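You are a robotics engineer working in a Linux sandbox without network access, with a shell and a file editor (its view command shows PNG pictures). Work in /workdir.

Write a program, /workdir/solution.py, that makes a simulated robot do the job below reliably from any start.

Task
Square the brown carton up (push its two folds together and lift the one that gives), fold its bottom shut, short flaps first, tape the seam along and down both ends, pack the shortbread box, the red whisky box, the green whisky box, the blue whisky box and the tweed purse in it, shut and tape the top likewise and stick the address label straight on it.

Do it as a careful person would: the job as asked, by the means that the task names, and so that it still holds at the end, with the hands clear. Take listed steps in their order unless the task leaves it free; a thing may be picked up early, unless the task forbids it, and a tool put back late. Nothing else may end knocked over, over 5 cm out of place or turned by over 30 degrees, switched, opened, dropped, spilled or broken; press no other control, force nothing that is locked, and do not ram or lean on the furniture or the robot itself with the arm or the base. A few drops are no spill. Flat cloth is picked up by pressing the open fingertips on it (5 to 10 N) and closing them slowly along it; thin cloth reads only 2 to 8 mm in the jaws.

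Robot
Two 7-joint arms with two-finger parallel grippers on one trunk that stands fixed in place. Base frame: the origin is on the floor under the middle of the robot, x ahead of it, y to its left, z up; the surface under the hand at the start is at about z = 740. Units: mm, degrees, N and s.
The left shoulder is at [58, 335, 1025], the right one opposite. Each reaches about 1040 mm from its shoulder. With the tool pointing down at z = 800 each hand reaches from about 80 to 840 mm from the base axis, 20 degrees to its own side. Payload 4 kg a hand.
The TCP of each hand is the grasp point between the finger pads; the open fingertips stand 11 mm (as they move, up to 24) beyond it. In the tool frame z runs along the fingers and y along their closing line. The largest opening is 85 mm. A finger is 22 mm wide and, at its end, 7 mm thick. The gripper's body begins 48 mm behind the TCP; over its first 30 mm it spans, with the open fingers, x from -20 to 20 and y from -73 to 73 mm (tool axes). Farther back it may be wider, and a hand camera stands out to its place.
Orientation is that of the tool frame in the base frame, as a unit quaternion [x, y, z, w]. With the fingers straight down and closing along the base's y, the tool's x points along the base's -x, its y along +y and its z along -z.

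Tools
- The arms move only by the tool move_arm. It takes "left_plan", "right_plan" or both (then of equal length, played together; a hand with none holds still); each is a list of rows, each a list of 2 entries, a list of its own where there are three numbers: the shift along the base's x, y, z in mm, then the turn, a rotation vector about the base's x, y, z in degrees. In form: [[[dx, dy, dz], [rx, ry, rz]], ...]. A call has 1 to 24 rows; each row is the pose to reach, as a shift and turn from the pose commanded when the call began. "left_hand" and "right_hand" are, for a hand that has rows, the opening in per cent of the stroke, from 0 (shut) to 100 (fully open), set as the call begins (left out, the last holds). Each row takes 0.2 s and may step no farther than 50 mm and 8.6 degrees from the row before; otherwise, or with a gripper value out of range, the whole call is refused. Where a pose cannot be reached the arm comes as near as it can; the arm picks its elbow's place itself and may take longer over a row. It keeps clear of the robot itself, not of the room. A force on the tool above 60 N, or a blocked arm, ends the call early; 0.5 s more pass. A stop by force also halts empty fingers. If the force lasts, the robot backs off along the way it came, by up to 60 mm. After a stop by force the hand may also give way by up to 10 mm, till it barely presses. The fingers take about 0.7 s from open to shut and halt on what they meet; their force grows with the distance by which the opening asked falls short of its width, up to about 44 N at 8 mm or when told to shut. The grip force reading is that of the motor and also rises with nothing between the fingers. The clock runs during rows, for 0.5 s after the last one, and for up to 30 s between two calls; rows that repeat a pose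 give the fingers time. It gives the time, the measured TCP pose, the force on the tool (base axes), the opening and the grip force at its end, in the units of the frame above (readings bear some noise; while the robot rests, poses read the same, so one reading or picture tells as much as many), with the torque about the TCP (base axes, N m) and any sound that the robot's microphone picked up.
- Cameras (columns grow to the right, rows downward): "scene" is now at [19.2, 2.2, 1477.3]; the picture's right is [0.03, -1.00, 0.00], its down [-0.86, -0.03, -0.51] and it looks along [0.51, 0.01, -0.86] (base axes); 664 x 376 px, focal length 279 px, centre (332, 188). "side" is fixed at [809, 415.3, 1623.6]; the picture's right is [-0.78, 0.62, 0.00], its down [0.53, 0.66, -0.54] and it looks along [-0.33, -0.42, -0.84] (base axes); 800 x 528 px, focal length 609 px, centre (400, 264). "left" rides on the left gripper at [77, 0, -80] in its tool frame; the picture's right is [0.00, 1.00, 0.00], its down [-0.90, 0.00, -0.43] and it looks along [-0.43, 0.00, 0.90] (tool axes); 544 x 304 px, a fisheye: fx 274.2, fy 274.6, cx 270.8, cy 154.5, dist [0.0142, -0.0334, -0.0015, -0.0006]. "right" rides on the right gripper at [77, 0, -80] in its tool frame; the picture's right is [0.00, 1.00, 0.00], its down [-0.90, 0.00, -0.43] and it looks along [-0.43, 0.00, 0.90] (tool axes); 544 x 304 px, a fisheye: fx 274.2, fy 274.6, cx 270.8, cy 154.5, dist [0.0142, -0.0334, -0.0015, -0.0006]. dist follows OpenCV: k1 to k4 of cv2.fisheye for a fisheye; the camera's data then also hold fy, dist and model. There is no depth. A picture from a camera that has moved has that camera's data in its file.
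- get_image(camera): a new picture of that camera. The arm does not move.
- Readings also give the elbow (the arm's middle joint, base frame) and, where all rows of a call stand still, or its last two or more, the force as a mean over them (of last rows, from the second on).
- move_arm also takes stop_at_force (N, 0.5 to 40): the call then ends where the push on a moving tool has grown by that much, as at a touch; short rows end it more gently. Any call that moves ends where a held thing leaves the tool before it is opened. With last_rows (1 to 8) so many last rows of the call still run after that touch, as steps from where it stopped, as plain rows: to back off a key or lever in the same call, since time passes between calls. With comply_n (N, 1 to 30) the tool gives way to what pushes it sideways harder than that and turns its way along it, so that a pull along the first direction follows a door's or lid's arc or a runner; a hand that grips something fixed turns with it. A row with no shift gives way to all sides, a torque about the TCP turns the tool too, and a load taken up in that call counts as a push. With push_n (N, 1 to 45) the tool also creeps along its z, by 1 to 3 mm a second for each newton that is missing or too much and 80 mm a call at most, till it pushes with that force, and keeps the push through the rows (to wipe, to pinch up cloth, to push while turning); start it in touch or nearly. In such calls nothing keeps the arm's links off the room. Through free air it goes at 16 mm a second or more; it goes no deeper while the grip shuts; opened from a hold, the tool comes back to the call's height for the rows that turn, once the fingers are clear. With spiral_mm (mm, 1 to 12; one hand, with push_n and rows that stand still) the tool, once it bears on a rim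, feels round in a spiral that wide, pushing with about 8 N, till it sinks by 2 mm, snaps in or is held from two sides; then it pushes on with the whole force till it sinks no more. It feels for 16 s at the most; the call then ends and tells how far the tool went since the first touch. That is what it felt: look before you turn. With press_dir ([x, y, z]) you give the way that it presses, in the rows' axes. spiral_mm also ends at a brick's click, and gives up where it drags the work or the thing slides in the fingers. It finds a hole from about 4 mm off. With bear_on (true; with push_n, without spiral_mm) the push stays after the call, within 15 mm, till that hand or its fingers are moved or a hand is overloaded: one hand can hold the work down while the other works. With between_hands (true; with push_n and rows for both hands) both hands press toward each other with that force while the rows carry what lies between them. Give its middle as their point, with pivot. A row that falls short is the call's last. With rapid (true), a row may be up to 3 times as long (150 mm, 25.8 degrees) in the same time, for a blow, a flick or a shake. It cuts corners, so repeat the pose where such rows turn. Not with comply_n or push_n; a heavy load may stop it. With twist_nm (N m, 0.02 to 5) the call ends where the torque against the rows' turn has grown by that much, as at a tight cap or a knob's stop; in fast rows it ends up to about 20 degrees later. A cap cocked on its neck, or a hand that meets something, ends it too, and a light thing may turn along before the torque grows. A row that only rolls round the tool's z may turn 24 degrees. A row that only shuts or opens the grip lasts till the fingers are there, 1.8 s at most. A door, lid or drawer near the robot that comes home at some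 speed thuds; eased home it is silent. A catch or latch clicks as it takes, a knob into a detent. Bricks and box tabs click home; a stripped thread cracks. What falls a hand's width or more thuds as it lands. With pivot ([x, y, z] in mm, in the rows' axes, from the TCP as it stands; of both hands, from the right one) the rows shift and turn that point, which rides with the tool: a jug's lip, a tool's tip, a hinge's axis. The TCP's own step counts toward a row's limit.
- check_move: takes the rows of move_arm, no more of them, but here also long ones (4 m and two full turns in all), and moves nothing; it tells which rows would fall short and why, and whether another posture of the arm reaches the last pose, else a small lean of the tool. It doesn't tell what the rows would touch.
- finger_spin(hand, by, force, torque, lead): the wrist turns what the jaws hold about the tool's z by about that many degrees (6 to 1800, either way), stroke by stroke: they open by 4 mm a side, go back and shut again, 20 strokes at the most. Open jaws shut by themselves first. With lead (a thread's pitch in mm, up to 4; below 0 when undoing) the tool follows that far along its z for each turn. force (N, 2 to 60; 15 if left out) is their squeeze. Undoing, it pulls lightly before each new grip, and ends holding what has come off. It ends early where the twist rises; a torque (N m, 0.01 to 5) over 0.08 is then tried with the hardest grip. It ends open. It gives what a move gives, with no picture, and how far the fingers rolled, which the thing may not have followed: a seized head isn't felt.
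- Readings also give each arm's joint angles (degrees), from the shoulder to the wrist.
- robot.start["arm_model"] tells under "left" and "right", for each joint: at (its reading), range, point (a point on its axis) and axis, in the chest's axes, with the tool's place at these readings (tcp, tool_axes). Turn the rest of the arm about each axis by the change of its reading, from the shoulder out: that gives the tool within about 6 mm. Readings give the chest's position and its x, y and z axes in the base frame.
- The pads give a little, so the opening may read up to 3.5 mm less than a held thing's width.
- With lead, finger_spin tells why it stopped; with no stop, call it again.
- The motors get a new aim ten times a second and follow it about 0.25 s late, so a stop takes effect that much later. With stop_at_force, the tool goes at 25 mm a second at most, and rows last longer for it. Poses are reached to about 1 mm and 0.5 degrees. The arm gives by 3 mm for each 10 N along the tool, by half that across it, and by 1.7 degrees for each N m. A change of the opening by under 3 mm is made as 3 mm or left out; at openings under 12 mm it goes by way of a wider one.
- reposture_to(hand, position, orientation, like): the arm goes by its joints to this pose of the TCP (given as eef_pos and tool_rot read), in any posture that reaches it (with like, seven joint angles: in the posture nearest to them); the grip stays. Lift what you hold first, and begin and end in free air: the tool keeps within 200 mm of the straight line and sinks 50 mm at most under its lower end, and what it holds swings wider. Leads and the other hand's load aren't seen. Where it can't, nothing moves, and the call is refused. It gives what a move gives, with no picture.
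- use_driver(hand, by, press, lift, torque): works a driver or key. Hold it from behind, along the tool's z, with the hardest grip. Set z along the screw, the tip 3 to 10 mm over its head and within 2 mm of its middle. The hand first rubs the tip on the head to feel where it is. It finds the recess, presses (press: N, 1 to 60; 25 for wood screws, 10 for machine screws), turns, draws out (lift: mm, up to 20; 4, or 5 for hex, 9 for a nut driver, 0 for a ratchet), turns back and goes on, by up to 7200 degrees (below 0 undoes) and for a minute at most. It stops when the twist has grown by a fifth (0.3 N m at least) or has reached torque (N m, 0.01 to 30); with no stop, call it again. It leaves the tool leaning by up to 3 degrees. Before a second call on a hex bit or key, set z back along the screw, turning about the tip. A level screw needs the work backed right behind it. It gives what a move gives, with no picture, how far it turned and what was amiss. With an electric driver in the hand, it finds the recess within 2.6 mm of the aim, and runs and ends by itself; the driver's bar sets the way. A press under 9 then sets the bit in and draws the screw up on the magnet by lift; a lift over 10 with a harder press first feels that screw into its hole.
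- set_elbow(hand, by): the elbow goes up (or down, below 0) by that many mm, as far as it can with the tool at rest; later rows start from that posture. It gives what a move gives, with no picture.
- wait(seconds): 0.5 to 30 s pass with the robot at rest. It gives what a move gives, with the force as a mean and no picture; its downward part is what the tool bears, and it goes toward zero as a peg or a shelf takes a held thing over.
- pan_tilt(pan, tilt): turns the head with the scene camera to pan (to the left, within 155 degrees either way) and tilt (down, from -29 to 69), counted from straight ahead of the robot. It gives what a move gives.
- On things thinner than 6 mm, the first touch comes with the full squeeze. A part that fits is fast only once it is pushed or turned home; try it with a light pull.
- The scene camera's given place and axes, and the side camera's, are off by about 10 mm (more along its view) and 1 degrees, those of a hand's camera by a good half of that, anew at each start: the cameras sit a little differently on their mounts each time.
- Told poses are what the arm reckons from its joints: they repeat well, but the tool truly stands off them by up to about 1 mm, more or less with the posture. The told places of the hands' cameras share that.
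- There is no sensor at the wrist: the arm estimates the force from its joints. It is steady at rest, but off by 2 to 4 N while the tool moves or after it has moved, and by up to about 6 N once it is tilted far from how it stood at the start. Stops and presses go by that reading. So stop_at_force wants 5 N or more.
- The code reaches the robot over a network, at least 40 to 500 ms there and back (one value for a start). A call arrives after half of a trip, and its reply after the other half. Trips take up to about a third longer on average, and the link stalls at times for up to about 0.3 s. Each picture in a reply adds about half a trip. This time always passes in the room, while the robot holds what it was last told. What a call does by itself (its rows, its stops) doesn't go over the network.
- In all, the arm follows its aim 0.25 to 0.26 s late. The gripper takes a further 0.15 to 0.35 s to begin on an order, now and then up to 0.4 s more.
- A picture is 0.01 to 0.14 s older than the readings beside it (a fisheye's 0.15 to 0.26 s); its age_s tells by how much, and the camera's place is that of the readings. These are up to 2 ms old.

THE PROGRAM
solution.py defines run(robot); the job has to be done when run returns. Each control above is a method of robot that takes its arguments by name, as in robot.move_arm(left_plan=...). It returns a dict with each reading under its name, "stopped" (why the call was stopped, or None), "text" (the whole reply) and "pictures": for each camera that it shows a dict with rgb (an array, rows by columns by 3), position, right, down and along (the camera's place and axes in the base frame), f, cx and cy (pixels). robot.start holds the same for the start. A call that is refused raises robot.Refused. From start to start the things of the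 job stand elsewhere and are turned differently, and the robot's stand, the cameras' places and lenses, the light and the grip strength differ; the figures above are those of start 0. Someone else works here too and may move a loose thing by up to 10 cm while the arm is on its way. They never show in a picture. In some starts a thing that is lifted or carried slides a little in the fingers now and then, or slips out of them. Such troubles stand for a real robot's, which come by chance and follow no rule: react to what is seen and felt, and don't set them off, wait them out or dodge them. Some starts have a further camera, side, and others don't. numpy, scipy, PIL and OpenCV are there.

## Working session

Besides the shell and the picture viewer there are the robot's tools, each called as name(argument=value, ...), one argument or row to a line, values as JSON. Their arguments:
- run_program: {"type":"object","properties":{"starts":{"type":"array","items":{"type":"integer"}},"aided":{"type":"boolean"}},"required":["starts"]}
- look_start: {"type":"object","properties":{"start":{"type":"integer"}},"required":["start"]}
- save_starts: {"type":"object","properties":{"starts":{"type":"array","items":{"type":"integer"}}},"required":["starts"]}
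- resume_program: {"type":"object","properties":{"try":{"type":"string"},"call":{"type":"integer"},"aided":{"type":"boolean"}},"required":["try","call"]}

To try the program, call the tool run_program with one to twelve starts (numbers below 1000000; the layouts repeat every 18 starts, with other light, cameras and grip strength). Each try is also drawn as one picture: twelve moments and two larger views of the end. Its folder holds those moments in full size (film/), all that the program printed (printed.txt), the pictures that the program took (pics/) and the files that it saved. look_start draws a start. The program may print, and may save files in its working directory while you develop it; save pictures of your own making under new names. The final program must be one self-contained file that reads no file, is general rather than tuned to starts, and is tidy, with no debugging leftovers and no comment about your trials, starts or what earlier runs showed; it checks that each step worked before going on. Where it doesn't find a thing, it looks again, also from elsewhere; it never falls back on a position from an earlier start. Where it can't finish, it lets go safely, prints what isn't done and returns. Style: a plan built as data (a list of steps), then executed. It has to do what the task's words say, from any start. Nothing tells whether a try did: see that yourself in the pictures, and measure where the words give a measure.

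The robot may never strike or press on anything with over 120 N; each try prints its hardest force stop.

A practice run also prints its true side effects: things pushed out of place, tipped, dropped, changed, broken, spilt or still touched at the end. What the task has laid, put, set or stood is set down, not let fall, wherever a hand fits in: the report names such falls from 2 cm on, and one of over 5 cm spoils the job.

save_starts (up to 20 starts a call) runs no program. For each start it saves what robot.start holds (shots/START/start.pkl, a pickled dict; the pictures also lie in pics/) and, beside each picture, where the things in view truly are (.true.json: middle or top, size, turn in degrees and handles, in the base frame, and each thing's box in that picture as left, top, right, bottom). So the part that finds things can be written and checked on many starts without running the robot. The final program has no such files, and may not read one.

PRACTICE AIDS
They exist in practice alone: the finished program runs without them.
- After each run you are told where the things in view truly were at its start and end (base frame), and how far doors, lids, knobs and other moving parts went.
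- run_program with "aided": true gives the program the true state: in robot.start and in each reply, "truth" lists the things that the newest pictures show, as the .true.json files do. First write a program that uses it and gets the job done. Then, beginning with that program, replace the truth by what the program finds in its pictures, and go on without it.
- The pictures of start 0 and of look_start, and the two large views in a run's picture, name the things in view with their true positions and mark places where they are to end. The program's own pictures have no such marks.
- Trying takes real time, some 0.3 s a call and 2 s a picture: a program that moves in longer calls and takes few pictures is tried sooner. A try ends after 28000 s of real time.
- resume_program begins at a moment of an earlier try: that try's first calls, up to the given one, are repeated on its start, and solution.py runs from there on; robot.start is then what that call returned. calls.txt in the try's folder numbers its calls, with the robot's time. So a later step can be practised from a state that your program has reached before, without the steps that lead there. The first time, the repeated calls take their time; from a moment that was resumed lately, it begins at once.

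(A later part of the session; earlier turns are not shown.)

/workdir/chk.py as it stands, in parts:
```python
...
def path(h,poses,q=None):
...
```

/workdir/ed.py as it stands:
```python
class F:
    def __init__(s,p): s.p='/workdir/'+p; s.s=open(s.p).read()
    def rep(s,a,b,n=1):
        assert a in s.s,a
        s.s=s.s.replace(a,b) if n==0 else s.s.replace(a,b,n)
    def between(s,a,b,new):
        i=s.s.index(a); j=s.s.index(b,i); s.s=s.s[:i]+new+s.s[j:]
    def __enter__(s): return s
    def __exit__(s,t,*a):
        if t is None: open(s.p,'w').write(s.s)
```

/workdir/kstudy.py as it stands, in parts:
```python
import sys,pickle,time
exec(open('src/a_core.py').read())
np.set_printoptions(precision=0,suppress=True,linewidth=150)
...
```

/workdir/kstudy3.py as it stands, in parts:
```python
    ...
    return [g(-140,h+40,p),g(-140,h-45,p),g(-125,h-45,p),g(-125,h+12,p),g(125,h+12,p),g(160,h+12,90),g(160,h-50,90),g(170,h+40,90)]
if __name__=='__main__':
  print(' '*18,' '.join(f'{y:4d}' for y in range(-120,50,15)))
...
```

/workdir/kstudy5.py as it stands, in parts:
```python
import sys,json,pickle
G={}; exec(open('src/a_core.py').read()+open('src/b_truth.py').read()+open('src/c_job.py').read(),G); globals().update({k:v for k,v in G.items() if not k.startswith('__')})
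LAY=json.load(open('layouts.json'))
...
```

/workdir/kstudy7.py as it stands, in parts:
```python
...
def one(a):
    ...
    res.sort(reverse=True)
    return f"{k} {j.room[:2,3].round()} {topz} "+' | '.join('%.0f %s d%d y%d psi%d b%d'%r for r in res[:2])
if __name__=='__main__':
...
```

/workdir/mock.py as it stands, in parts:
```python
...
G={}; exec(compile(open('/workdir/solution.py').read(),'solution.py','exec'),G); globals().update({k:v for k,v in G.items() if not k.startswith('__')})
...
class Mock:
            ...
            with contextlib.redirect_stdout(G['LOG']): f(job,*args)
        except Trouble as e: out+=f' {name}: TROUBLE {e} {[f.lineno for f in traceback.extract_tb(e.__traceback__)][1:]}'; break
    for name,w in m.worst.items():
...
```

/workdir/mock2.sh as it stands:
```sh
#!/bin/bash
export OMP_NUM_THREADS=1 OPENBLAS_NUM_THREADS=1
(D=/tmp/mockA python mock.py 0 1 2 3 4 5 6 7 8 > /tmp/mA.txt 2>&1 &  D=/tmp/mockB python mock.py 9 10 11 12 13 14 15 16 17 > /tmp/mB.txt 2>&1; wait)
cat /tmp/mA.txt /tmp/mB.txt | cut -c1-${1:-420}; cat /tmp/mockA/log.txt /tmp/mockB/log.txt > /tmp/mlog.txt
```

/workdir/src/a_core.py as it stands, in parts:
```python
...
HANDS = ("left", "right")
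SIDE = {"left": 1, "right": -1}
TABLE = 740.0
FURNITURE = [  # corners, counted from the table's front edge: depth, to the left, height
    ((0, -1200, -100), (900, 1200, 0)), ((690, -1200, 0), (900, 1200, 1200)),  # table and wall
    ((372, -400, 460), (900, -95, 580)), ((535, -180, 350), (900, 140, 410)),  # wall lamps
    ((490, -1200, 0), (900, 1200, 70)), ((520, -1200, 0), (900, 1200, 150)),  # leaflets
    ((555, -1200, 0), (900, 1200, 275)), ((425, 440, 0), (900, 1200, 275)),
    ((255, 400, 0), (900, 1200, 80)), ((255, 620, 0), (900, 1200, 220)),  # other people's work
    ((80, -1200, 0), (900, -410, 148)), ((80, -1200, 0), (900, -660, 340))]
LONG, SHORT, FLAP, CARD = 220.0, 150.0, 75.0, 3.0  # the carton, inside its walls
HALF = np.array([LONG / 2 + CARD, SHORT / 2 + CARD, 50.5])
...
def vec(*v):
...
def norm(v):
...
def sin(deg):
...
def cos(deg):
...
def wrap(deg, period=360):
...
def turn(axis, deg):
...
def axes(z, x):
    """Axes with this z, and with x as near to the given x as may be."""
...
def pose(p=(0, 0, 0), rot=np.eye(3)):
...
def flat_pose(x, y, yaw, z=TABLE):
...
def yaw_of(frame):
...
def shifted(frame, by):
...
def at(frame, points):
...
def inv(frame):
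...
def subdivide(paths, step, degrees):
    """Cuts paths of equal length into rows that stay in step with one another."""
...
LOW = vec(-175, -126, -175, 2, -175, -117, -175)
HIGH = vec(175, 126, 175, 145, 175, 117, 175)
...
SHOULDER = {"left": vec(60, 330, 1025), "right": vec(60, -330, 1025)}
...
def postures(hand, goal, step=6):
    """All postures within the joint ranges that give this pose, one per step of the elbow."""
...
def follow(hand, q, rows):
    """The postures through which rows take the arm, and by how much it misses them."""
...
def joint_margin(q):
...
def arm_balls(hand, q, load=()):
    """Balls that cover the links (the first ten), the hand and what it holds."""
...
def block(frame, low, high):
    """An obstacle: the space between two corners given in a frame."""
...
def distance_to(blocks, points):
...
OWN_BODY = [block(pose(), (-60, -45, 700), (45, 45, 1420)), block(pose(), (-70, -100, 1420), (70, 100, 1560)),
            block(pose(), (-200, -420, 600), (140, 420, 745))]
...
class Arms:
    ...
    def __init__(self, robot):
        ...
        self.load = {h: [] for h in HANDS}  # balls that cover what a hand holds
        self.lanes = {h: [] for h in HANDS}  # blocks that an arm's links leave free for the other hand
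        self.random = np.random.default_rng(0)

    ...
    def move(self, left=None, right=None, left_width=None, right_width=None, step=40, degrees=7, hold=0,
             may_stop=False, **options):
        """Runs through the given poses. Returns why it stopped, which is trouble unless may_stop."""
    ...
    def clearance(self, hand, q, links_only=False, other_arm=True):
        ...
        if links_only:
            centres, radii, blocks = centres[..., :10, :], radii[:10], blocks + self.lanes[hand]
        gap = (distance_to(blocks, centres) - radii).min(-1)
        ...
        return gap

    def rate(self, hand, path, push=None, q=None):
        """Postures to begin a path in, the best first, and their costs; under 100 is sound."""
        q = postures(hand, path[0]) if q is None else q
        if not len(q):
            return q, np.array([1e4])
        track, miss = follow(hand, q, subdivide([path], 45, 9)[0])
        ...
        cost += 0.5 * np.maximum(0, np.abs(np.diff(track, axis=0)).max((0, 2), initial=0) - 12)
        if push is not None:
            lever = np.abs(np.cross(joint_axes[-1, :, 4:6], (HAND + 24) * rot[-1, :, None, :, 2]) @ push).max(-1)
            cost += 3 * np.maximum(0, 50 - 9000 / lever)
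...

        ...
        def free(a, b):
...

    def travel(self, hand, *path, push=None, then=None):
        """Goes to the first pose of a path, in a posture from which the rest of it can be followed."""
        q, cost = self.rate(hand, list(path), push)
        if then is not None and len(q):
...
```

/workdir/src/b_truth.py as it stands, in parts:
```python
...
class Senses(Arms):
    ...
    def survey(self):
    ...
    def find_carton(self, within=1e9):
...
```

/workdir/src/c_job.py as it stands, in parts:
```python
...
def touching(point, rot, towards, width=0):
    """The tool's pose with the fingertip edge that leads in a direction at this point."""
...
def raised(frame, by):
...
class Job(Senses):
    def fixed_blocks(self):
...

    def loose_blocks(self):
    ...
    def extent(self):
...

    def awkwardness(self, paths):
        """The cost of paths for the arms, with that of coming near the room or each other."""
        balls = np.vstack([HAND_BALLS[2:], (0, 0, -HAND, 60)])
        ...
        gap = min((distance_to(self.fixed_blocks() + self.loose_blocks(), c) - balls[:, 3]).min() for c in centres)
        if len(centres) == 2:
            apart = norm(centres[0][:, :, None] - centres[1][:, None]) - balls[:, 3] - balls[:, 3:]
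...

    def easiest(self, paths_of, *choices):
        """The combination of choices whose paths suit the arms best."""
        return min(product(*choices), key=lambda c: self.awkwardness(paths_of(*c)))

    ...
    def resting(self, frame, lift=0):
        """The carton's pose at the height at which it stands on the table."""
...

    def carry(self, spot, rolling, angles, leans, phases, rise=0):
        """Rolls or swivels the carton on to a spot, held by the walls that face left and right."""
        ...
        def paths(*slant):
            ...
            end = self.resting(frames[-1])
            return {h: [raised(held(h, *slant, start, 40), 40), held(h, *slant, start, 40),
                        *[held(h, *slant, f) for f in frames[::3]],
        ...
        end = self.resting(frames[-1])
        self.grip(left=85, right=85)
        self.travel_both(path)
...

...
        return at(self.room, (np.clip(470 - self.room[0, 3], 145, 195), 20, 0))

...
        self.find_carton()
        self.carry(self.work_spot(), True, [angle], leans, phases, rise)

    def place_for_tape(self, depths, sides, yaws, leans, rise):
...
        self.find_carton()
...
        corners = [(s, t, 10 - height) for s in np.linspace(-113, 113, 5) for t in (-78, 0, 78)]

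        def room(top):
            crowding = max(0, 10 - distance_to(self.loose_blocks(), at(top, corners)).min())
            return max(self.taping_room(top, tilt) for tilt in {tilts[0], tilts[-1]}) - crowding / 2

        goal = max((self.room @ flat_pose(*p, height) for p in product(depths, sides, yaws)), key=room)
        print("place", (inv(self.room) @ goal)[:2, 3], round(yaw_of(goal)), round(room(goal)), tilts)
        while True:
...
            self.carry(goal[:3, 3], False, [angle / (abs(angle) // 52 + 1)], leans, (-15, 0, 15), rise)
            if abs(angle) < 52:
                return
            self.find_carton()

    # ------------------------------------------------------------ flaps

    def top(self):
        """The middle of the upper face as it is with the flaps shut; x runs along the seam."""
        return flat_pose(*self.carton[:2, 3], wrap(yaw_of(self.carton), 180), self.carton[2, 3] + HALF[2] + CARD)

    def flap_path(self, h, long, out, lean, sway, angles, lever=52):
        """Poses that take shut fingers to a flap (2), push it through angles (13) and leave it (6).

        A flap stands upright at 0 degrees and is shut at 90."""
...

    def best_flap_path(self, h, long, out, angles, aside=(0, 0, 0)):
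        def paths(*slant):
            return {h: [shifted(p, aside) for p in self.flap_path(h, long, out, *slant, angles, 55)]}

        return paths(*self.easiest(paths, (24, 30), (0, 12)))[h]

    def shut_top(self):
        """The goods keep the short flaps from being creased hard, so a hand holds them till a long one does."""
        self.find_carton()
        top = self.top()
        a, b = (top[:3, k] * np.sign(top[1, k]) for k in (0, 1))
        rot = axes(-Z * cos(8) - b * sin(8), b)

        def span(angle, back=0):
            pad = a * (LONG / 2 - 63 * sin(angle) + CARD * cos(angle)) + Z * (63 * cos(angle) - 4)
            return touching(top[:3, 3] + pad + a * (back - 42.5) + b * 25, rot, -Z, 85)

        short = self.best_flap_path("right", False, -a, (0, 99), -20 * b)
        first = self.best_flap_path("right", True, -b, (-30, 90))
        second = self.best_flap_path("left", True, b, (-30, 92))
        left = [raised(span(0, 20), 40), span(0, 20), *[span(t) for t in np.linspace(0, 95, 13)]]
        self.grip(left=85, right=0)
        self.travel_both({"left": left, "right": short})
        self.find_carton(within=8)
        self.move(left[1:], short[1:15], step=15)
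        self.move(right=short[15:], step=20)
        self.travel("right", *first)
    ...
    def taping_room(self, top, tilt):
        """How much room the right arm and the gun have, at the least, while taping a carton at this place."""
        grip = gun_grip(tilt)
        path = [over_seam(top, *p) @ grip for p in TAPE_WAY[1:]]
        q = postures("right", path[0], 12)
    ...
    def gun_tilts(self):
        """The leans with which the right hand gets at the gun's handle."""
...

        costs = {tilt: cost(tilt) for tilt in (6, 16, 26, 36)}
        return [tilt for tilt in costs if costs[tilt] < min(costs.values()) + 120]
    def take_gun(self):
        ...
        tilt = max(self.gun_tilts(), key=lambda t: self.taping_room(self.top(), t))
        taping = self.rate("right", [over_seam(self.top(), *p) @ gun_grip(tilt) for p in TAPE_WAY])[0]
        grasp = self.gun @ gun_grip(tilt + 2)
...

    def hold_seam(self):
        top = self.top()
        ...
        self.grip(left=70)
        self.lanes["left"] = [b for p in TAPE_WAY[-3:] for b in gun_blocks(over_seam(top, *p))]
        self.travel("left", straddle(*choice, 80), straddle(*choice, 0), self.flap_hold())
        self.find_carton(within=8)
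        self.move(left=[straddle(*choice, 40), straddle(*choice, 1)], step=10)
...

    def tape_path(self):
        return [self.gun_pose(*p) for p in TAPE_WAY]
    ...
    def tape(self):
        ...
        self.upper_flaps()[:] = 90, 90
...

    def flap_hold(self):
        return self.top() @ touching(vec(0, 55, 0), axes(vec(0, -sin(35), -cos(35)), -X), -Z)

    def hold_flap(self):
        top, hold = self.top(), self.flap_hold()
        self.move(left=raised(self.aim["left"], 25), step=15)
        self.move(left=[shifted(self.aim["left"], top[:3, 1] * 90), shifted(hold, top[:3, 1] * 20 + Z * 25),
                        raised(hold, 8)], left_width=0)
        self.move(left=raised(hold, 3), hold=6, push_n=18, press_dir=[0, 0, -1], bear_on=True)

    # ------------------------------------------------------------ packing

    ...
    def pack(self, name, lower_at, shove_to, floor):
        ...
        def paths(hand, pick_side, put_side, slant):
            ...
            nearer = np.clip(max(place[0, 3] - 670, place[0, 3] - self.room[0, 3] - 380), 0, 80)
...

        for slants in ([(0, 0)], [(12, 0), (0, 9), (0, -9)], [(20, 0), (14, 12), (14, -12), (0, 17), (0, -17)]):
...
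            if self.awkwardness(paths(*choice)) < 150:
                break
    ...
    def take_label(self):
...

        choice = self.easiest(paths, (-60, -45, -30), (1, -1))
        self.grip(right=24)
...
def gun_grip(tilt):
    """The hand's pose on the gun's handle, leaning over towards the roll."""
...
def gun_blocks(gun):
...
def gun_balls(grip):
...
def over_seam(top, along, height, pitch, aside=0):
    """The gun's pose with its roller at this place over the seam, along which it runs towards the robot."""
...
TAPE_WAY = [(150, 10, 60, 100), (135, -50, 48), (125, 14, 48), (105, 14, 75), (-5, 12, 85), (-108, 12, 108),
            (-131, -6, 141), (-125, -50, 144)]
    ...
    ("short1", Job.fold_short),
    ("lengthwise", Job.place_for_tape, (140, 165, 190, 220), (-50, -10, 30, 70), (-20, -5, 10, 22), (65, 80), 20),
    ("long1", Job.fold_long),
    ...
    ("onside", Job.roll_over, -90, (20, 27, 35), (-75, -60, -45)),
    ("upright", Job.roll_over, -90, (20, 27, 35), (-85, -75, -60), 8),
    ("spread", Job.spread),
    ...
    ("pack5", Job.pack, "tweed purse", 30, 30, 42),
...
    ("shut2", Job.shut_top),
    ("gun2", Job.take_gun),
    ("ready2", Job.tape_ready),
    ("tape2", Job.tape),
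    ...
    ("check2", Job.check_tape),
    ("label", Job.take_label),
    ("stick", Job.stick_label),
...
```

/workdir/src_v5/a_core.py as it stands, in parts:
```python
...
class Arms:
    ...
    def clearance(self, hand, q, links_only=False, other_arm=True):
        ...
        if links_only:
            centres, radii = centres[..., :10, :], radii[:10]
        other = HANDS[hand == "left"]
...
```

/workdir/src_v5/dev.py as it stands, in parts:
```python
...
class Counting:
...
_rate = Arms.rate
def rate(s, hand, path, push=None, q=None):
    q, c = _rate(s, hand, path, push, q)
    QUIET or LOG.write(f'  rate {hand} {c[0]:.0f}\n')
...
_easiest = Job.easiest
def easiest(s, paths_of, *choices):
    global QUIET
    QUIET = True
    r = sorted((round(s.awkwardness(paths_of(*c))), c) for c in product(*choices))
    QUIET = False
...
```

```bash
cd /workdir && python - <<'E'
from ed import F
with F('src/a_core.py') as f:
    f.rep("centres, radii, blocks = centres[..., :10, :], radii[:10], blocks + self.lanes[hand]","centres, radii = centres[..., :10, :], radii[:10]")
    f.rep('''        self.lanes = {h: [] for h in HANDS}  # blocks that an arm's links leave free for the other hand
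''','')
    f.rep("def rate(self, hand, path, push=None, q=None):","def rate(self, hand, path, push=None, lane=()):")
    f.rep('''their costs; under 100 is sound."""
        q = postures(hand, path[0]) if q is None else q''','''their costs; under 100 is sound.

        At the path's end the arm is to be strong along push, and to leave the blocks of lane free."""
        q = postures(hand, path[0])''')
    f.rep('''        if push is not None:
            lever''','''        if lane:
            centres, radii = arm_balls(hand, track[-1])
            cost += 0.05 * np.maximum(0, 50 - (distance_to(lane, centres) - radii)[:, :10].min(1)) ** 2
        if push is not None:
            lever''')
    f.rep("def travel(self, hand, *path, push=None, then=None):","def travel(self, hand, *path, then=None, **needs):")
    f.rep("self.rate(hand, list(path), push)","self.rate(hand, list(path), **needs)")
with F('src/dev.py') as f:
    f.rep("def rate(s, hand, path, push=None, q=None):\n    q, c = _rate(s, hand, path, push, q)","def rate(s, hand, path, **kw):\n    q, c = _rate(s, hand, path, **kw)")
with F('src/c_job.py') as f:
    f.rep('''        self.lanes["left"] = []
''','')
    f.rep('''        self.lanes["left"] = [b for''','''        lane = [b for''')
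    f.rep("self.flap_hold())\n        self.find","self.flap_hold(), lane=lane)\n        self.find")
    f.rep("for p in TAPE_WAY[1:]]","for p in TAPE_WAY]")
E
python mk.py && ./mock2.sh; grep '^place' /tmp/mlog.txt | cut -c1-50 | paste - - 
```

```text
Traceback (most recent call last):
  File "/workdir/mock.py", line 50, in <module>
    with contextlib.redirect_stdout(G['LOG']): f(job,*args)
                                               ~^^^^^^^^^^^
  File "solution.py", line 1030, in pack
    choice = self.easiest(paths, HANDS, (1, -1), (1, -1), slants)
  File "solution.py", line 1240, in easiest
    LOG.write('  easiest ' + ' '.join(f"{a}:{np.round(c).astype(int).tolist()}".replace(' ', '') for a, c in r[:9]) + '\n')
                             ~~~~~~~~^^^^^^^^^^^^^^^^^^^^^^^^^^^^^^^^^^^^^^^^^^^^^^^^^^^^^^^^^^^^^^^^^^^^^^^^^^^^^^
  File "solution.py", line 1240, in <genexpr>
    LOG.write('  easiest ' + ' '.join(f"{a}:{np.round(c).astype(int).tolist()}".replace(' ', '') for a, c in r[:9]) + '\n')
                                             ~~~~~~~~^^^
ValueError: setting an array element with a sequence. The requested array has an inhomogeneous shape after 1 dimensions. The detected shape was (4,) + inhomogeneous part.
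Traceback (most recent call last):
  File "/workdir/mock.py", line 50, in <module>
    with contextlib.redirect_stdout(G['LOG']): f(job,*args)
                                               ~^^^^^^^^^^^
  File "solution.py", line 1030, in pack
    choice = self.easiest(paths, HANDS, (1, -1), (1, -1), slants)
  File "solution.py", line 1240, in easiest
    LOG.write('  easiest ' + ' '.join(f"{a}:{np.round(c).astype(int).tolist()}".replace(' ', '') for a, c in r[:9]) + '\n')
                             ~~~~~~~~^^^^^^^^^^^^^^^^^^^^^^^^^^^^^^^^^^^^^^^^^^^^^^^^^^^^^^^^^^^^^^^^^^^^^^^^^^^^^^
  File "solution.py", line 1240, in <genexpr>
    LOG.write('  easiest ' + ' '.join(f"{a}:{np.round(c).astype(int).tolist()}".replace(' ', '') for a, c in r[:9]) + '\n')
                                             ~~~~~~~~^^^
ValueError: setting an array element with a sequence. The requested array has an inhomogeneous shape after 1 dimensions. The detected shape was (4,) + inhomogeneous part.
place [140.  70.] 18 21 [6, 16, 26, 36]	place [140.  70.] 6 38 [6, 16, 26, 36]
```

```bash
cd /workdir && python - <<'E'
from ed import F
with F('src/dev.py') as f:
    f.rep("{np.round(c).astype(int).tolist()}","{[round(v) if isinstance(v, (float, np.floating)) else v for v in c]}")
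with F('mock.py') as f:
    f.rep("except Trouble as e: out+=f' {name}: TROUBLE {e}","except Exception as e: out+=f' {name}: TROUBLE {e!r}")
E
python mk.py && ./mock2.sh; grep '^place' /tmp/mlog.txt | cut -c1-50 | paste - - 
```

```text
0 t=1132 cpu=28  bottomup{Jl=1} onside{Jl=-2} upright{Jl=-9 roomr=0} spread{Jl=-9} pack5{rooml=-3} shut2{roomr=-29} gun2{roomr=10} ready2{roomr=5} tape2{roomr=-17} back2{roomr=1} label{roomr=1 tabr=8} stick{roomr=-4}
1 t=800 cpu=25  shut2: TROUBLE Trouble('the right arm finds no way') [841, 606, 420] bottomup{Jr=3 roomr=9} onside{Jl=0} upright{Jl=-9 roomr=-1} spread{Jl=-9} pack2{arms=-2 hands=-35}
2 t=791 cpu=25  shut2: TROUBLE Trouble('the right arm finds no way') [841, 606, 420] pack1{rooml=1} pack5{rooml=-29}
3 t=1025 cpu=29  tape2: TROUBLE Trouble('short') [994, 306] pack5{rooml=-5} tape2{arms=-35 hands=-35 Jl=-18}
4 t=833 cpu=25  shut2: TROUBLE Trouble('the right arm finds no way') [841, 606, 420] square{roomr=0} bottomup{roomr=9} pack1{rooml=-8}
5 t=789 cpu=25  shut2: TROUBLE Trouble('the right arm finds no way') [841, 606, 420] bottomup{roomr=9} onside{Jl=2 roomr=12} upright{Jl=-8 roomr=-1} spread{Jl=-8}
6 t=1142 cpu=31  pack5{rooml=-45} shut2{roomr=-28} tape2{arms=-7 Jl=0} back2{arms=-1} label{tabr=8} stick{Jl=0}
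7 t=1000 cpu=29  tape2: TROUBLE Trouble('short') [994, 306] pack5{Jr=-11 roomr=9} place2{rooml=11} shut2{rooml=-3} tape2{arms=-93 hands=-52 Jl=-46}
8 t=794 cpu=28  shut2: TROUBLE Trouble('the right arm finds no way') [841, 606, 420] pack5{rooml=-6}
9 t=806 cpu=25  place2: TROUBLE Trouble('the left arm finds no way') [765, 732, 606, 420] pack1{rooml=-1} pack5{rooml=10} place2{rooml=10}
10 t=810 cpu=25  shut2: TROUBLE Trouble('the right arm finds no way') [841, 606, 420] bottomup{Jr=3 roomr=-15} upright{Jl=4} pack3{rooml=7} pack5{rooml=-6}
11 t=960 cpu=29  tape2: TROUBLE Trouble('short') [994, 306] bottomup{roomr=9} tape1{Jl=-38} onside{Jl=-37} shut2{Jl=4 roomr=-20} tape2{arms=-74 hands=-74 Jl=-20}
12 t=839 cpu=26  shut2: TROUBLE Trouble('the right arm finds no way') [841, 606, 420] bottomup{rooml=3} short1{rooml=3} onside{Jl=-14} upright{Jl=-14 Jr=2 roomr=-13} spread{Jl=-8 roomr=3} pack4{rooml=-1} pack5{rooml=-3}
13 t=1168 cpu=30  bottomup{roomr=9} onside{Jl=-5} upright{Jl=-5 roomr=-14} spread{Jl=0 roomr=3} pack1{rooml=-14} pack2{arms=-23 hands=-50} shut2{roomr=-20} tape2{arms=-29 hands=-16 Jl=-11 rooml=12} back2{arms=-31 hands=-17} label{tabr=8} stick{Jl=-12 roomr=-7}
14 t=819 cpu=25  shut2: TROUBLE Trouble('the right arm finds no way') [841, 606, 420] upright{roomr=1} pack1{rooml=-12} pack5{rooml=-6}
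15 t=975 cpu=29  tape2: TROUBLE Trouble('short') [994, 306] bottomup{Jr=2} pack1{rooml=-11} shut2{roomr=-28} tape2{arms=-33 Jl=-7}
16 t=798 cpu=26  shut2: TROUBLE Trouble('the right arm finds no way') [841, 606, 420] bottomup{roomr=9}
17 t=1125 cpu=30  bottomup{roomr=9} upright{rooml=1 roomr=1} pack5{rooml=-20} shut2{roomr=-20} tape2{arms=-20 Jl=0 rooml=12} back2{arms=-20} label{tabr=8} stick{Jl=0 roomr=-7}
place [140.  70.] 18 21 [6, 16, 26, 36]	place [230. 130.] -44 12 [6, 16, 26, 36]
place [140.  30.] 17 21 [6, 16, 26, 36]	place [270. 130.] -55 7 [6, 16, 26, 36]
place [140.  70.] 13 38 [6, 16, 26, 36]	place [270.  70.] -47 3 [6, 16, 26, 36]
place [140.  70.] 3 38 [6, 16, 26, 36]	place [195. 220.] -47 36 [6, 16, 26, 36]
place [140.  70.] 14 38 [6, 16, 26, 36]	place [270.  70.] -46 -8 [6, 16, 26, 36]
place [140. -10.] 18 21 [6, 16, 26, 36]	place [270. 130.] -54 7 [6, 16, 26, 36]
place [140.  70.] 10 34 [6, 16, 26, 36]	place [230. 130.] -50 24 [6, 16, 26, 36]
place [140.  70.] 5 25 [6, 16, 26, 36]	place [230. 220.] -55 25 [6, 16, 26, 36]
place [140.  30.] 4 38 [6, 16, 26, 36]	place [230. 130.] -46 15 [6, 16, 26, 36]
place [140.  70.] 6 38 [6, 16, 26, 36]	place [270. 220.] -64 33 [6, 16, 26, 36]
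place [140.  70.] 9 23 [6, 16, 26, 36]	place [270.  70.] -41 -20 [6, 16, 26, 36]
place [140.  70.] 12 38 [6, 16, 26, 36]	place [270.  70.] -58 10 [6, 16, 26, 36]
place [140.  30.] 27 21 [6, 16, 26, 36]	place [270. 130.] -45 7 [6, 16, 26, 36]
place [140.  30.] 25 21 [6, 16, 26, 36]	place [270.  70.] -57 8 [6, 16, 26, 36]
place [140.  70.] 1 39 [6, 16, 26, 36]	place [270.  70.] -44 3 [6, 16, 26, 36]
place [140.  70.] 4 26 [6, 16, 26, 36]	place [230. 130.] -56 17 [6, 16, 26, 36]
place [140.  70.] 14 38 [6, 16, 26, 36]	place [270.  70.] -46 3 [6, 16, 26, 36]
place [140.  70.] -1 24 [6, 16, 26, 36]	place [270.  70.] -56 -9 [6, 16, 26, 36]
```

```bash
cd /workdir && cat > kstudy9.py <<'E'
import sys,json,pickle,os
os.environ['OMP_NUM_THREADS']='1'; os.environ['OPENBLAS_NUM_THREADS']='1'
src=open('/workdir/mock.py').read(); exec(src[:src.index("VERB=")])
G['QUIET']=True
def mk(k):
    m=Mock(k); job=Job(Counting(m,0)); m.job=job; job.travel=lambda *a,**k:None; job.survey(); del job.travel; return job
def room(j,top,tilt):
    grip=gun_grip(tilt); path=[over_seam(top,*p)@grip for p in TAPE_WAY[1:]]
    q=postures("right",path[0],12)
    if not len(q): return -999,''
    track,miss=follow("right",q,subdivide([path],70,15)[0])
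    c,r=arm_balls("right",track,[gun_balls(grip)[2:]])
    bl=OWN_BODY+j.fixed_blocks()+[block(pose(SHOULDER["left"]),(-60,-90,-290),(120,150,100))]
    D=distance_to(bl,c)-r
    jm=joint_margin(track).min(0); sc=np.minimum(D.min((0,2)),2*jm)-5*np.maximum(0,miss-3); i=sc.argmax()
    t,b=np.unravel_index(D[:,i].argmin(),D[:,i].shape); w=np.argmin([distance_to([x],c[t,i,b]) for x in bl])
    cart=(distance_to([block(top,(-113,-78,-170),(113,78,0))],c[:,i,:22])-r[:22]).min()
    return sc[i],f"J{np.minimum(track[:,i]-LOW,HIGH-track[:,i]).min(0).argmin()+1}={jm[i]:.0f} c{D[:,i].min():.0f}@{b}/{w} k{cart:.0f}"
def one(k):
    j=mk(k); out=f"{k} {j.room[:2,3].round()} "
    for tilts in ((6,),(22,),(36,)):
        res=sorted([(*room(j,j.room@flat_pose(d,y,psi,107),b),d,y,psi,b) for d,y,psi,b in product((130,165,200,240),(-40,30,100,170,220),(25,10,-10,-30,-50),tilts)],reverse=True)
        out+=' | %.0f %s d%d y%d psi%d b%d'%res[0]
    return out
if __name__=='__main__':
    from multiprocessing import Pool
    with Pool(2) as p:
        for l in p.imap(one,(10,12,17,1,0,4,15,7,2,9,3)): print(l,flush=True)
E
python kstudy9.py
```

```text
10 [201.  93.]  | -13 J4=-7 c-7@24/9 k90 d200 y30 psi-10 b6 | -1 J4=11 c-1@17/8 k71 d165 y100 psi10 b22 | -16 J6=6 c-16@8/3 k57 d200 y100 psi10 b36
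12 [248. -79.]  | -1 J4=-1 c20@17/8 k90 d130 y-40 psi10 b6 | 14 J4=7 c15@8/13 k71 d130 y-40 psi10 b22 | -16 J6=5 c-16@8/3 k57 d165 y100 psi25 b36
17 [251.  65.]  | 2 J4=1 c11@24/15 k90 d165 y100 psi-10 b6 | 24 J4=12 c27@8/3 k71 d130 y100 psi10 b22 | -16 J6=8 c-16@8/3 k57 d165 y-40 psi10 b36
1 [252.   9.]  | 3 J4=5 c3@22/15 k90 d130 y220 psi10 b6 | 20 J4=10 c27@8/3 k71 d130 y170 psi10 b22 | -16 J6=10 c-16@8/3 k57 d200 y220 psi10 b36
0 [258. -50.]  | 7 J4=3 c16@8/0 k90 d240 y100 psi-50 b6 | 21 J4=10 c27@8/3 k71 d130 y220 psi10 b22 | -16 J6=7 c-16@8/3 k57 d165 y100 psi25 b36
4 [274. 127.]  | 3 J4=2 c20@17/8 k90 d130 y30 psi10 b6 | 27 J6=15 c27@8/3 k71 d130 y30 psi10 b22 | -16 J6=-7 c-16@8/3 k57 d165 y30 psi10 b36
15 [299. -13.]  | 25 J4=13 c26@2/0 k90 d240 y100 psi-50 b6 | 27 J4=19 c27@8/3 k71 d130 y220 psi10 b22 | -16 J6=8 c-16@8/3 k57 d200 y100 psi10 b36
7 [310. -83.]  | 35 J4=22 c35@22/7 k90 d240 y220 psi-50 b6 | 27 J6=14 c27@8/3 k71 d240 y220 psi-50 b22 | -16 J6=7 c-16@8/3 k57 d130 y170 psi25 b36
2 [319. 133.]  | 10 J4=7 c10@24/15 k90 d165 y30 psi-10 b6 | 27 J6=15 c27@8/3 k71 d240 y30 psi-50 b22 | -16 J6=-7 c-16@8/3 k57 d165 y-40 psi10 b36
9 [366.  72.]  | 35 J4=33 c35@22/7 k90 d240 y100 psi-50 b6 | 27 J6=33 c27@8/3 k71 d240 y220 psi-50 b22 | -16 J6=4 c-16@8/3 k57 d200 y170 psi-10 b36
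3 [369. -93.]  | 36 J4=24 c36@22/3 k90 d200 y220 psi-50 b6 | 27 J6=16 c27@8/3 k71 d240 y220 psi-50 b22 | -16 J6=6 c-16@8/3 k57 d200 y170 psi-10 b36
```

```bash
cd /workdir && python - <<'E'
from ed import F
with F('src/c_job.py') as f:
    f.rep("def awkwardness(self, paths):","def awkwardness(self, paths, avoid=()):")
    f.rep('''        if len(centres) == 2:''','''        gap = min(gap, (distance_to(avoid, centres[0][:2]) - balls[:, 3]).min())
        if len(centres) == 2:''')
    f.rep('''with that of coming near the room or each other."""''','''with that of coming near things or each other, or at first near avoid."""''')
    f.rep("def easiest(self, paths_of, *choices):","def easiest(self, paths_of, *choices, avoid=()):")
    f.rep("self.awkwardness(paths_of(*c)))","self.awkwardness(paths_of(*c), avoid))")
    f.between("    def carry(","        self.grip(left=85, right=85)",'''    def carry(self, spot, roll, swivel, leans, phases, rise):
        """Rolls and swivels the carton on to a spot, held by the walls that face left and right."""
        start = self.carton
        k = np.argmax(np.abs((turn(Z, swivel / 2) @ start[:3, :3])[1, :2]))
        across = start[:3, k] * np.sign(start[1, k])
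        frames = [self.resting(pose(start[:3, 3] + f * (spot - start[:3, 3]),
                                    turn(Z, swivel * f) @ turn(across, roll * f) @ start[:3, :3]), 10)
                  for f in np.linspace(0, 1, 16)]
        end = self.resting(frames[-1])

        def held(h, slant, frame, gap=0):
            out, down = SIDE[h] * across, turn(across, slant[1] * (np.sign(roll) or SIDE[h])) @ -Z
            rot = axes(-out * cos(slant[0]) + down * sin(slant[0]), -down)
            point = start[:3, 3] + turn(across, -roll) @ Z * rise + out * (HALF[k] + gap)
            return frame @ inv(start) @ touching(point, rot, -out, 85)

        def way(h, *slant):
            return [raised(held(h, slant, start, 40), 40), held(h, slant, start, 40),
                    *[held(h, slant, f) for f in frames[::3]],
                    held(h, slant, end, 25), raised(held(h, slant, end, 40), 40)]

        slants = {h: self.easiest(lambda *slant: {h: way(h, *slant)}, leans, phases) for h in HANDS}
        path = {h: way(h, *slants[h]) for h in HANDS}
''')
    f.rep("held(h, *slant,","held(h, slants[h],",0)
    f.between("    def work_spot","    # ------------------------------------------------------------ flaps",'''    def work_spot(self):
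        """A spot in easy reach of both hands, away from the loose things."""
        spots = at(self.room, list(product(range(140, 231, 10), range(-70, 101, 10), [20])))
        merit = np.minimum(distance_to(self.loose_blocks(), spots), 205) - 0.15 * np.abs(spots[:, 1])
        return spots[np.argmax(merit - 0.3 * np.maximum(0, np.abs(spots[:, 0] - 470) - 20))]

    def roll_over(self, angle, leans, phases, rise=0):
        self.find_carton()
        across = self.carton[:3, np.argmax(np.abs(self.carton[1, :2]))]
        self.carry(self.work_spot(), angle, np.degrees(np.arctan(across[0] / across[1])), leans, phases, rise)

    def place_for_tape(self, yaws, leans, rise):
        """Swivels the carton to the place where the gun has the most room."""
        self.find_carton()
        tilts, height = self.gun_tilts(), self.top()[2, 3] - TABLE
        rim = [(s, t, 10 - height) for s in np.linspace(-113, 113, 5) for t in (-78, 0, 78)]

        def room(place):
            top = self.room @ flat_pose(*place[:3], height)
            crowding = max(0, 10 - distance_to(self.loose_blocks(), at(top, rim)).min())
            return min(25, self.taping_room(top, place[3])) - crowding / 2 - abs(top[1, 3]) / 30 - abs(place[2]) / 15

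        places = sorted(product((135, 185, 235), (-30, 50, 130, 200), yaws, tilts), key=room)[-3:]
        place = max(((max(135, d + i), y + j, yaw + k, tilt) for d, y, yaw, tilt in places
                     for i, j, k in product((-20, 0, 20), (-25, 0, 25), (-8, 0, 8))), key=room)
        goal = self.room @ flat_pose(*place[:3], height)
        print("place", place, round(room(place)), tilts)
        while True:
            angle = wrap(yaw_of(goal) - yaw_of(self.carton), 180)
            self.carry(goal[:3, 3], 0, angle / (abs(angle) // 56 + 1), leans, (-15, 0, 15), rise)
            if abs(angle) < 56:
                return
            self.find_carton()

''')
    f.rep("for tilt in (6, 16, 26, 36)}","for tilt in (6, 20, 27, 36)}")
    f.between("    def best_flap_path","        self.grip(left=85, right=0)",'''    def best_flap_path(self, h, long, out, angles, aside=(0, 0, 0)):
        def paths(slant):
            return {h: [shifted(p, aside) for p in self.flap_path(h, long, out, *slant, angles, 55)]}

        return paths(*self.easiest(paths, ((24, 0), (24, 12), (30, 0), (30, 12), (18, 22))))[h]

    def shut_top(self):
        """The goods keep the short flaps from being creased hard, so a hand holds them till a long one does."""
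        self.find_carton()
        top = self.top()
        b = top[:3, 1]
        rot = axes(-Z * cos(8) - b * sin(8), b)

        def span(a, angle, back=0):
            pad = a * (LONG / 2 - 63 * sin(angle) + CARD * cos(angle)) + Z * (63 * cos(angle) - 4)
            return touching(top[:3, 3] + pad + a * (back - 42.5) + b * 25, rot, -Z, 85)

        def shorts(a):
            return ([raised(span(a, 0, 20), 40), span(a, 0, 20), *[span(a, t) for t in np.linspace(0, 95, 13)]],
                    self.best_flap_path("right", False, -a, (0, 99), -20 * b))

        left, short = min(shorts(top[:3, 0]), shorts(-top[:3, 0]),
                          key=lambda pair: sum(self.awkwardness({h: p}) for h, p in zip(HANDS, pair)))
        first = self.best_flap_path("right", True, -b, (-30, 90))
        second = self.best_flap_path("left", True, b, (-30, 92))
''')
    f.between("    def hold_seam","    def tape_path",'''    def holding_path(self, lean, side):
        """The left hand's poses to straddle the seam's near end (3), and to change over to the left flap (4)."""
        straddle = touching(vec(-85, 0, 0), axes(vec(sin(lean), 0, -cos(lean)), -X), -Z, 70)
        hold = touching(vec(0, 55, 0), axes(vec(0, -sin(35), -cos(35)), turn(Z, side) @ -X), -Z)
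        return [self.top() @ shifted(p, by) for p, by in (
            (straddle, 80 * Z), (straddle, 40 * Z), (straddle, Z), (straddle, 25 * Z), (straddle, (0, 90, 25)),
            (hold, (0, 20, 25)), (hold, 8 * Z))]

    def hold_seam(self):
        lane = [b for p in TAPE_WAY[-3:] for b in gun_blocks(over_seam(self.top(), *p))]
        self.holding = min(product((15, 25, 35), (0,)),
                           key=lambda c: self.rate("left", self.holding_path(*c), lane=lane)[1][0])
        self.grip(left=70)
        self.travel("left", *self.holding_path(*self.holding), lane=lane)
        self.find_carton(within=15)
        self.move(left=self.holding_path(*self.holding)[1:3], step=10)
        self.move(left=self.aim["left"], hold=5, push_n=18, press_dir=[0, 0, -1], bear_on=True)

''')
    f.between("    def flap_hold","    # ------------------------------------------------------------ packing",'''    def hold_flap(self):
        path = self.holding_path(*self.holding)
        self.move(left=path[3], step=15)
        self.move(left=path[4:], left_width=0)
        self.move(left=raised(path[-1], -5), hold=6, push_n=18, press_dir=[0, 0, -1], bear_on=True)

''')
    f.rep('''            return {hand: [shifted(grasp, (-nearer / 4, 0, 80)), grasp, shifted(grasp, (-nearer, 0, 200)),
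                           raised(put, 200 - floor), put]}
''','''            return {hand: [shifted(grasp, (-nearer / 4, 0, 80)), grasp, shifted(grasp, (-nearer, 0, 200)),
                           raised(put, 200 - floor), put]}
''')
    f.rep('''        for slants in ([(0, 0)]''','''        walls, hands = [block(self.carton, *self.extent())], HANDS[:1 if self.things[name][1, 3] > 100 else 2]
        for slants in ([(0, 0)]''')
    f.rep("self.easiest(paths, HANDS, (1, -1), (1, -1), slants)","self.easiest(paths, hands, (1, -1), (1, -1), slants, avoid=walls)")
    f.rep("self.awkwardness(paths(*choice)) < 150","self.awkwardness(paths(*choice), walls) < 150")
    f.rep("(140, 165, 190, 220), (-50, -10, 30, 70), (-20, -5, 10, 22), (65, 80), 20)","(-12, 12), (65, 80), 20)")
    f.rep('''    ("place2", Job.place_for_tape, (160, 195, 230, 270), (70, 130, 180, 220), (-60, -50, -40), (50, 65), 10),
    ("shut2", Job.shut_top),
''','''    ("shut2", Job.shut_top),
    ("place2", Job.place_for_tape, (-40, -12, 12), (50, 65), 10),
''')
with F('src/dev.py') as f:
    f.rep("def easiest(s, paths_of, *choices):","def easiest(s, paths_of, *choices, avoid=()):"); f.rep("s.awkwardness(paths_of(*c)))","s.awkwardness(paths_of(*c), avoid))")
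E
python mk.py && ./mock2.sh; grep '^place' /tmp/mlog.txt | cut -c1-50 | paste - - 
```

```text
0 t=1016 cpu=38  stick: TROUBLE Trouble('short') [1115, 306] upright{roomr=-16} pack5{rooml=-3} tape2{Jl=3} label{tabr=8} stick{Jr=-28 roomr=-28}
1 t=1116 cpu=38  bottomup{roomr=7} upright{Jr=2 roomr=5} spread{Jr=2} tape2{Jl=1} label{tabr=8}
2 t=1088 cpu=39  upright{roomr=-8} pack1{rooml=1} pack5{rooml=-29} tape2{arms=-35 Jl=-6} back2{arms=-26} label{tabr=8} stick{Jl=-6 roomr=10}
3 t=1143 cpu=36  upright{roomr=3} pack5{rooml=-5} label{tabr=8}
4 t=1200 cpu=36  square{roomr=0} upright{roomr=-8} pack1{rooml=-8} tape2{Jl=2} label{tabr=8} stick{roomr=6}
5 t=1076 cpu=38  stick: TROUBLE Trouble('short') [1115, 306] bottomup{Jr=2} upright{Jr=3 roomr=-8} spread{Jr=3} tape2{Jl=2} label{tabr=8} stick{Jr=-31 roomr=-27}
6 t=1021 cpu=37  stick: TROUBLE Trouble('short') [1114, 306] upright{roomr=-8} pack5{rooml=-45} label{tabr=8} stick{Jr=-12}
7 t=1113 cpu=36  upright{roomr=5} pack5{Jr=-11 roomr=9} shut2{arms=-36 hands=-36} label{tabr=8} stick{roomr=-24}
8 t=1108 cpu=38  stick: TROUBLE Trouble('short') [1115, 306] upright{roomr=-8} pack5{rooml=-6} label{tabr=8} stick{Jr=-13 roomr=-26}
9 t=1108 cpu=36  upright{roomr=-10} pack1{rooml=-1} pack5{rooml=10} label{tabr=8}
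10 t=911 cpu=34  ready2: TROUBLE Trouble('the right arm finds no way') [955, 420] bottomup{Jr=3 roomr=-16} tape1{roomr=8} upright{roomr=-7} pack3{rooml=7} pack5{rooml=-6}
11 t=1040 cpu=36  stick: TROUBLE Trouble('the right arm finds no way') [1105, 420] upright{roomr=-16} tape2{Jl=5} label{roomr=-24 tabr=8}
12 t=1159 cpu=41  upright{roomr=-8} pack4{rooml=-1} pack5{rooml=-3} label{tabr=8} stick{arms=-14 roomr=6}
13 t=1031 cpu=36  stick: TROUBLE Trouble('short') [1114, 306] upright{roomr=-8} pack1{rooml=-14} pack2{Jl=5} tape2{Jl=0} label{tabr=8} stick{Jr=-45 roomr=-4}
14 t=989 cpu=36  label: TROUBLE Trouble('the right arm finds no way') [1076, 420] upright{roomr=-8} pack1{rooml=-12} pack5{rooml=-6}
15 t=1022 cpu=36  stick: TROUBLE Trouble('the right arm finds no way') [1105, 420] bottomup{roomr=11} upright{roomr=7} pack1{rooml=-11} label{tabr=8}
16 t=1028 cpu=34  stick: TROUBLE Trouble('the right arm finds no way') [1105, 420] upright{roomr=-8} tape2{Jl=3} label{tabr=8}
17 t=1038 cpu=35  stick: TROUBLE Trouble('short') [1114, 306] upright{roomr=-11} pack5{rooml=-20} tape2{Jl=-1} label{tabr=8} stick{Jr=-37 roomr=-2}
place (135, 75, 20, 36) 22 [6, 20, 27, 36]	place (135, 225, 12, 20) 15 [6, 20, 27, 36]
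place (155, 105, 12, 36) 19 [6, 20, 27, 36]	place (135, 200, 12, 20) 15 [6, 20, 27, 36]
place (135, -30, 12, 20) 21 [6, 20, 27, 36]	place (235, 105, -48, 20) 12 [6, 20, 27, 36]
place (135, 75, 4, 36) 24 [6, 20, 27, 36]	place (185, 130, -32, 20) 22 [6, 20, 27, 36]
place (135, -30, 12, 27) 20 [6, 20, 27, 36]	place (135, 50, 4, 20) 18 [6, 20, 27, 36]
place (135, 105, 12, 36) 20 [6, 20, 27, 36]	place (135, 155, 12, 20) 15 [6, 20, 27, 36]
place (135, 50, 12, 36) 24 [6, 20, 27, 36]	place (135, 200, 4, 20) 20 [6, 20, 27, 36]
place (135, 105, 12, 36) 24 [6, 20, 27, 36]	place (185, 200, -32, 20) 20 [6, 20, 27, 36]
place (135, -30, 20, 36) 23 [6, 20, 27, 36]	place (135, 105, 4, 20) 19 [6, 20, 27, 36]
place (135, -30, 12, 20) 23 [6, 20, 27, 36]	place (185, 130, -32, 20) 17 [6, 20, 27, 36]
place (155, 75, 4, 36) 17 [6, 20, 27, 36]	place (155, 50, 4, 27) 6 [6, 20, 27, 36]
place (135, 25, 4, 36) 22 [6, 20, 27, 36]	place (135, 105, 4, 20) 19 [6, 20, 27, 36]
place (135, 75, 20, 36) 23 [6, 20, 27, 36]	place (135, 75, 12, 27) 10 [6, 20, 27, 36]
place (135, -30, 20, 36) 24 [6, 20, 27, 36]	place (135, 155, 12, 20) 15 [6, 20, 27, 36]
place (135, -30, 12, 27) 21 [6, 20, 27, 36]	place (155, 75, -4, 6) 10 [6, 20, 27, 36]
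place (135, 25, 20, 36) 24 [6, 20, 27, 36]	place (135, 200, 4, 20) 19 [6, 20, 27, 36]
place (135, -30, 12, 27) 21 [6, 20, 27, 36]	place (135, 75, 4, 20) 19 [6, 20, 27, 36]
place (135, 75, -4, 36) 19 [6, 20, 27, 36]	place (135, 105, 12, 20) 15 [6, 20, 27, 36]
```

```bash
cd /workdir && python - <<'E'
from ed import F
with F('src/a_core.py') as f:
    f.between("    ((490, -1200, 0)","LONG, SHORT",'''    ((425, 440, 0), (900, 1200, 275)), ((255, 400, 0), (900, 1200, 80)),  # other people's work
    ((255, 620, 0), (900, 1200, 220)), ((40, -1200, 0), (340, -400, 50)),
    ((175, -1200, 0), (340, -408, 148)), ((80, -1200, 0), (900, -660, 340))]
''')
with F('src/c_job.py') as f:
    f.rep('''        return [block(self.room, low, high) for low, high in FURNITURE]''','''        leaflets = block(self.room @ pose((492, 0, 0), turn(Y, 20)), (0, -1200, 0), (300, 1200, 288))
        return [block(self.room, low, high) for low, high in FURNITURE] + [leaflets]''')
    f.rep('''            return min(25, self.taping_room(top, place[3])) - crowding''','''            elbow_room = (norm(at(top, (-85, 0, 0))[:2] - SHOULDER["left"][:2]) - 265) / 2
            return min(25, elbow_room, self.taping_room(top, place[3])) - crowding''')
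    f.between('''        goal = self.room @ flat_pose(*place[:3], height)''','''    # ------------------------------------------------------------ flaps''','''        print("place", place, round(room(place)), tilts)
        self.swivel_to(self.room @ flat_pose(*place[:3]), leans, rise)

    def place_for_label(self):
        self.find_carton()
        self.swivel_to(flat_pose(*self.work_spot()[:2] + (0, 90), -42), (50, 65), 10)

    def swivel_to(self, goal, leans, rise):
        while True:
            angle = wrap(yaw_of(goal) - yaw_of(self.carton), 180)
            self.carry(goal[:3, 3], 0, angle / (abs(angle) // 62 + 1), leans, (-15, 0, 15), rise)
            if abs(angle) < 62:
                return
            self.find_carton()

''')
    f.rep("key=lambda pair: sum(self.awkwardness({h: p}) for h, p in zip(HANDS, pair)))","key=lambda pair: self.awkwardness({h: path[:15] for h, path in zip(HANDS, pair)}))")
    f.rep("product((15, 25, 35), (0,))","product((15, 25, 6), (0, -30))")
    f.rep('''    ("label", Job''','''    ("place3", Job.place_for_label),
    ("label", Job''')
    f.rep("(-60, -45, -30), (1, -1))","(-60, -45, -30, -20), (1, -1))")
    f.rep("-90, (20, 27, 35), (-85","-90, (20, 27, 35, 42), (-85")
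E
python mk.py && ./mock2.sh; grep '^place' /tmp/mlog.txt | cut -c6-30 | paste - - - - - - 
```

```text
0 t=1133 cpu=36  pack5{rooml=-1} label{tabr=8}
1 t=1136 cpu=36  bottomup{roomr=12} label{tabr=8} stick{roomr=4}
2 t=950 cpu=30  tape2: TROUBLE Trouble('short') [1014, 305] onside{roomr=9} upright{roomr=8} pack5{rooml=-26} tape2{arms=-50 hands=-38 Jl=-12}
3 t=1140 cpu=28  pack5{rooml=-5} label{tabr=8}
4 t=1169 cpu=36  square{roomr=0} tape1{roomr=11} upright{roomr=8} pack1{rooml=-8} tape2{roomr=-11} label{tabr=8}
5 t=1123 cpu=37  bottomup{Jr=2} upright{Jr=-1 roomr=11} spread{Jr=-1} label{tabr=8} stick{roomr=-14}
6 t=1080 cpu=31  pack5{rooml=-41} label{tabr=8}
7 t=1130 cpu=33  pack5{Jr=-11 roomr=12} shut2{arms=-36 hands=-36} label{tabr=8} stick{roomr=-4}
8 t=1163 cpu=36  pack5{rooml=-6} label{tabr=8} stick{roomr=-13}
9 t=1115 cpu=35  upright{roomr=11} pack1{rooml=10} label{tabr=8} stick{roomr=-17}
10 t=905 cpu=31  ready2: TROUBLE Trouble('the right arm finds no way') [962, 419] lengthwise{Jl=4} pack5{rooml=-4}
11 t=1101 cpu=36  upright{roomr=6} label{roomr=-6 tabr=8} stick{roomr=1}
12 t=880 cpu=27  ready2: TROUBLE Trouble('the right arm finds no way') [962, 419] upright{roomr=11} pack5{rooml=-1}
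13 t=1100 cpu=34  upright{roomr=12} pack1{rooml=-14} pack2{Jl=5} label{tabr=8} stick{roomr=-23}
14 t=1056 cpu=32  label: TROUBLE Trouble('the right arm finds no way') [1083, 419] upright{roomr=8} pack1{rooml=-4} pack5{rooml=-4} tape2{arms=-22 Jl=-8} back2{arms=-26} place3{Jl=-8}
15 t=1114 cpu=33  pack1{rooml=-11} label{tabr=8} stick{roomr=12}
16 t=880 cpu=29  ready2: TROUBLE Trouble('the right arm finds no way') [962, 419] tape1{roomr=7} upright{roomr=8}
17 t=867 cpu=33  ready2: TROUBLE Trouble('the right arm finds no way') [962, 419] upright{Jr=3 roomr=8} spread{Jr=3} pack5{rooml=-17}
 (135, 75, 20, 36) 22 [6,	 (155, 225, 12, 20) 19 [6	 (155, 105, 12, 36) 19 [6	 (155, 175, 12, 20) 19 [6	 (135, -55, 12, 20) 21 [6	 (255, 105, -48, 20) 13 [
 (135, 75, 4, 36) 24 [6, 	 (155, 130, 4, 20) 24 [6,	 (135, -55, 20, 27) 21 [6	 (155, -30, 12, 20) 21 [6	 (135, 105, 12, 36) 20 [6	 (155, 155, 12, 20) 18 [6
 (135, 50, 12, 36) 24 [6,	 (155, 105, 12, 20) 22 [6	 (135, 105, 12, 36) 24 [6	 (155, 175, 12, 20) 22 [6	 (135, -55, 20, 36) 24 [6	 (155, 25, 12, 20) 22 [6,
 (135, -55, 12, 27) 24 [6	 (185, 105, -12, 6) 19 [6	 (155, 50, 12, 36) 8 [6, 	 (155, 50, 4, 27) 6 [6, 2	 (135, -55, 20, 36) 23 [6	 (155, -30, 12, 20) 23 [6
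 (135, 75, 20, 36) 23 [6,	 (155, -30, 12, 20) 18 [6	 (135, -30, 20, 27) 24 [6	 (155, 130, 12, 20) 19 [6	 (135, -55, 12, 27) 22 [6	 (255, 105, -48, 20) 14 [
 (135, 25, 20, 36) 24 [6,	 (155, 175, 4, 20) 20 [6,	 (135, -55, 20, 27) 22 [6	 (155, -30, 12, 20) 22 [6	 (135, -55, 20, 36) 23 [6	 (155, -5, 12, 20) 14 [6,
```

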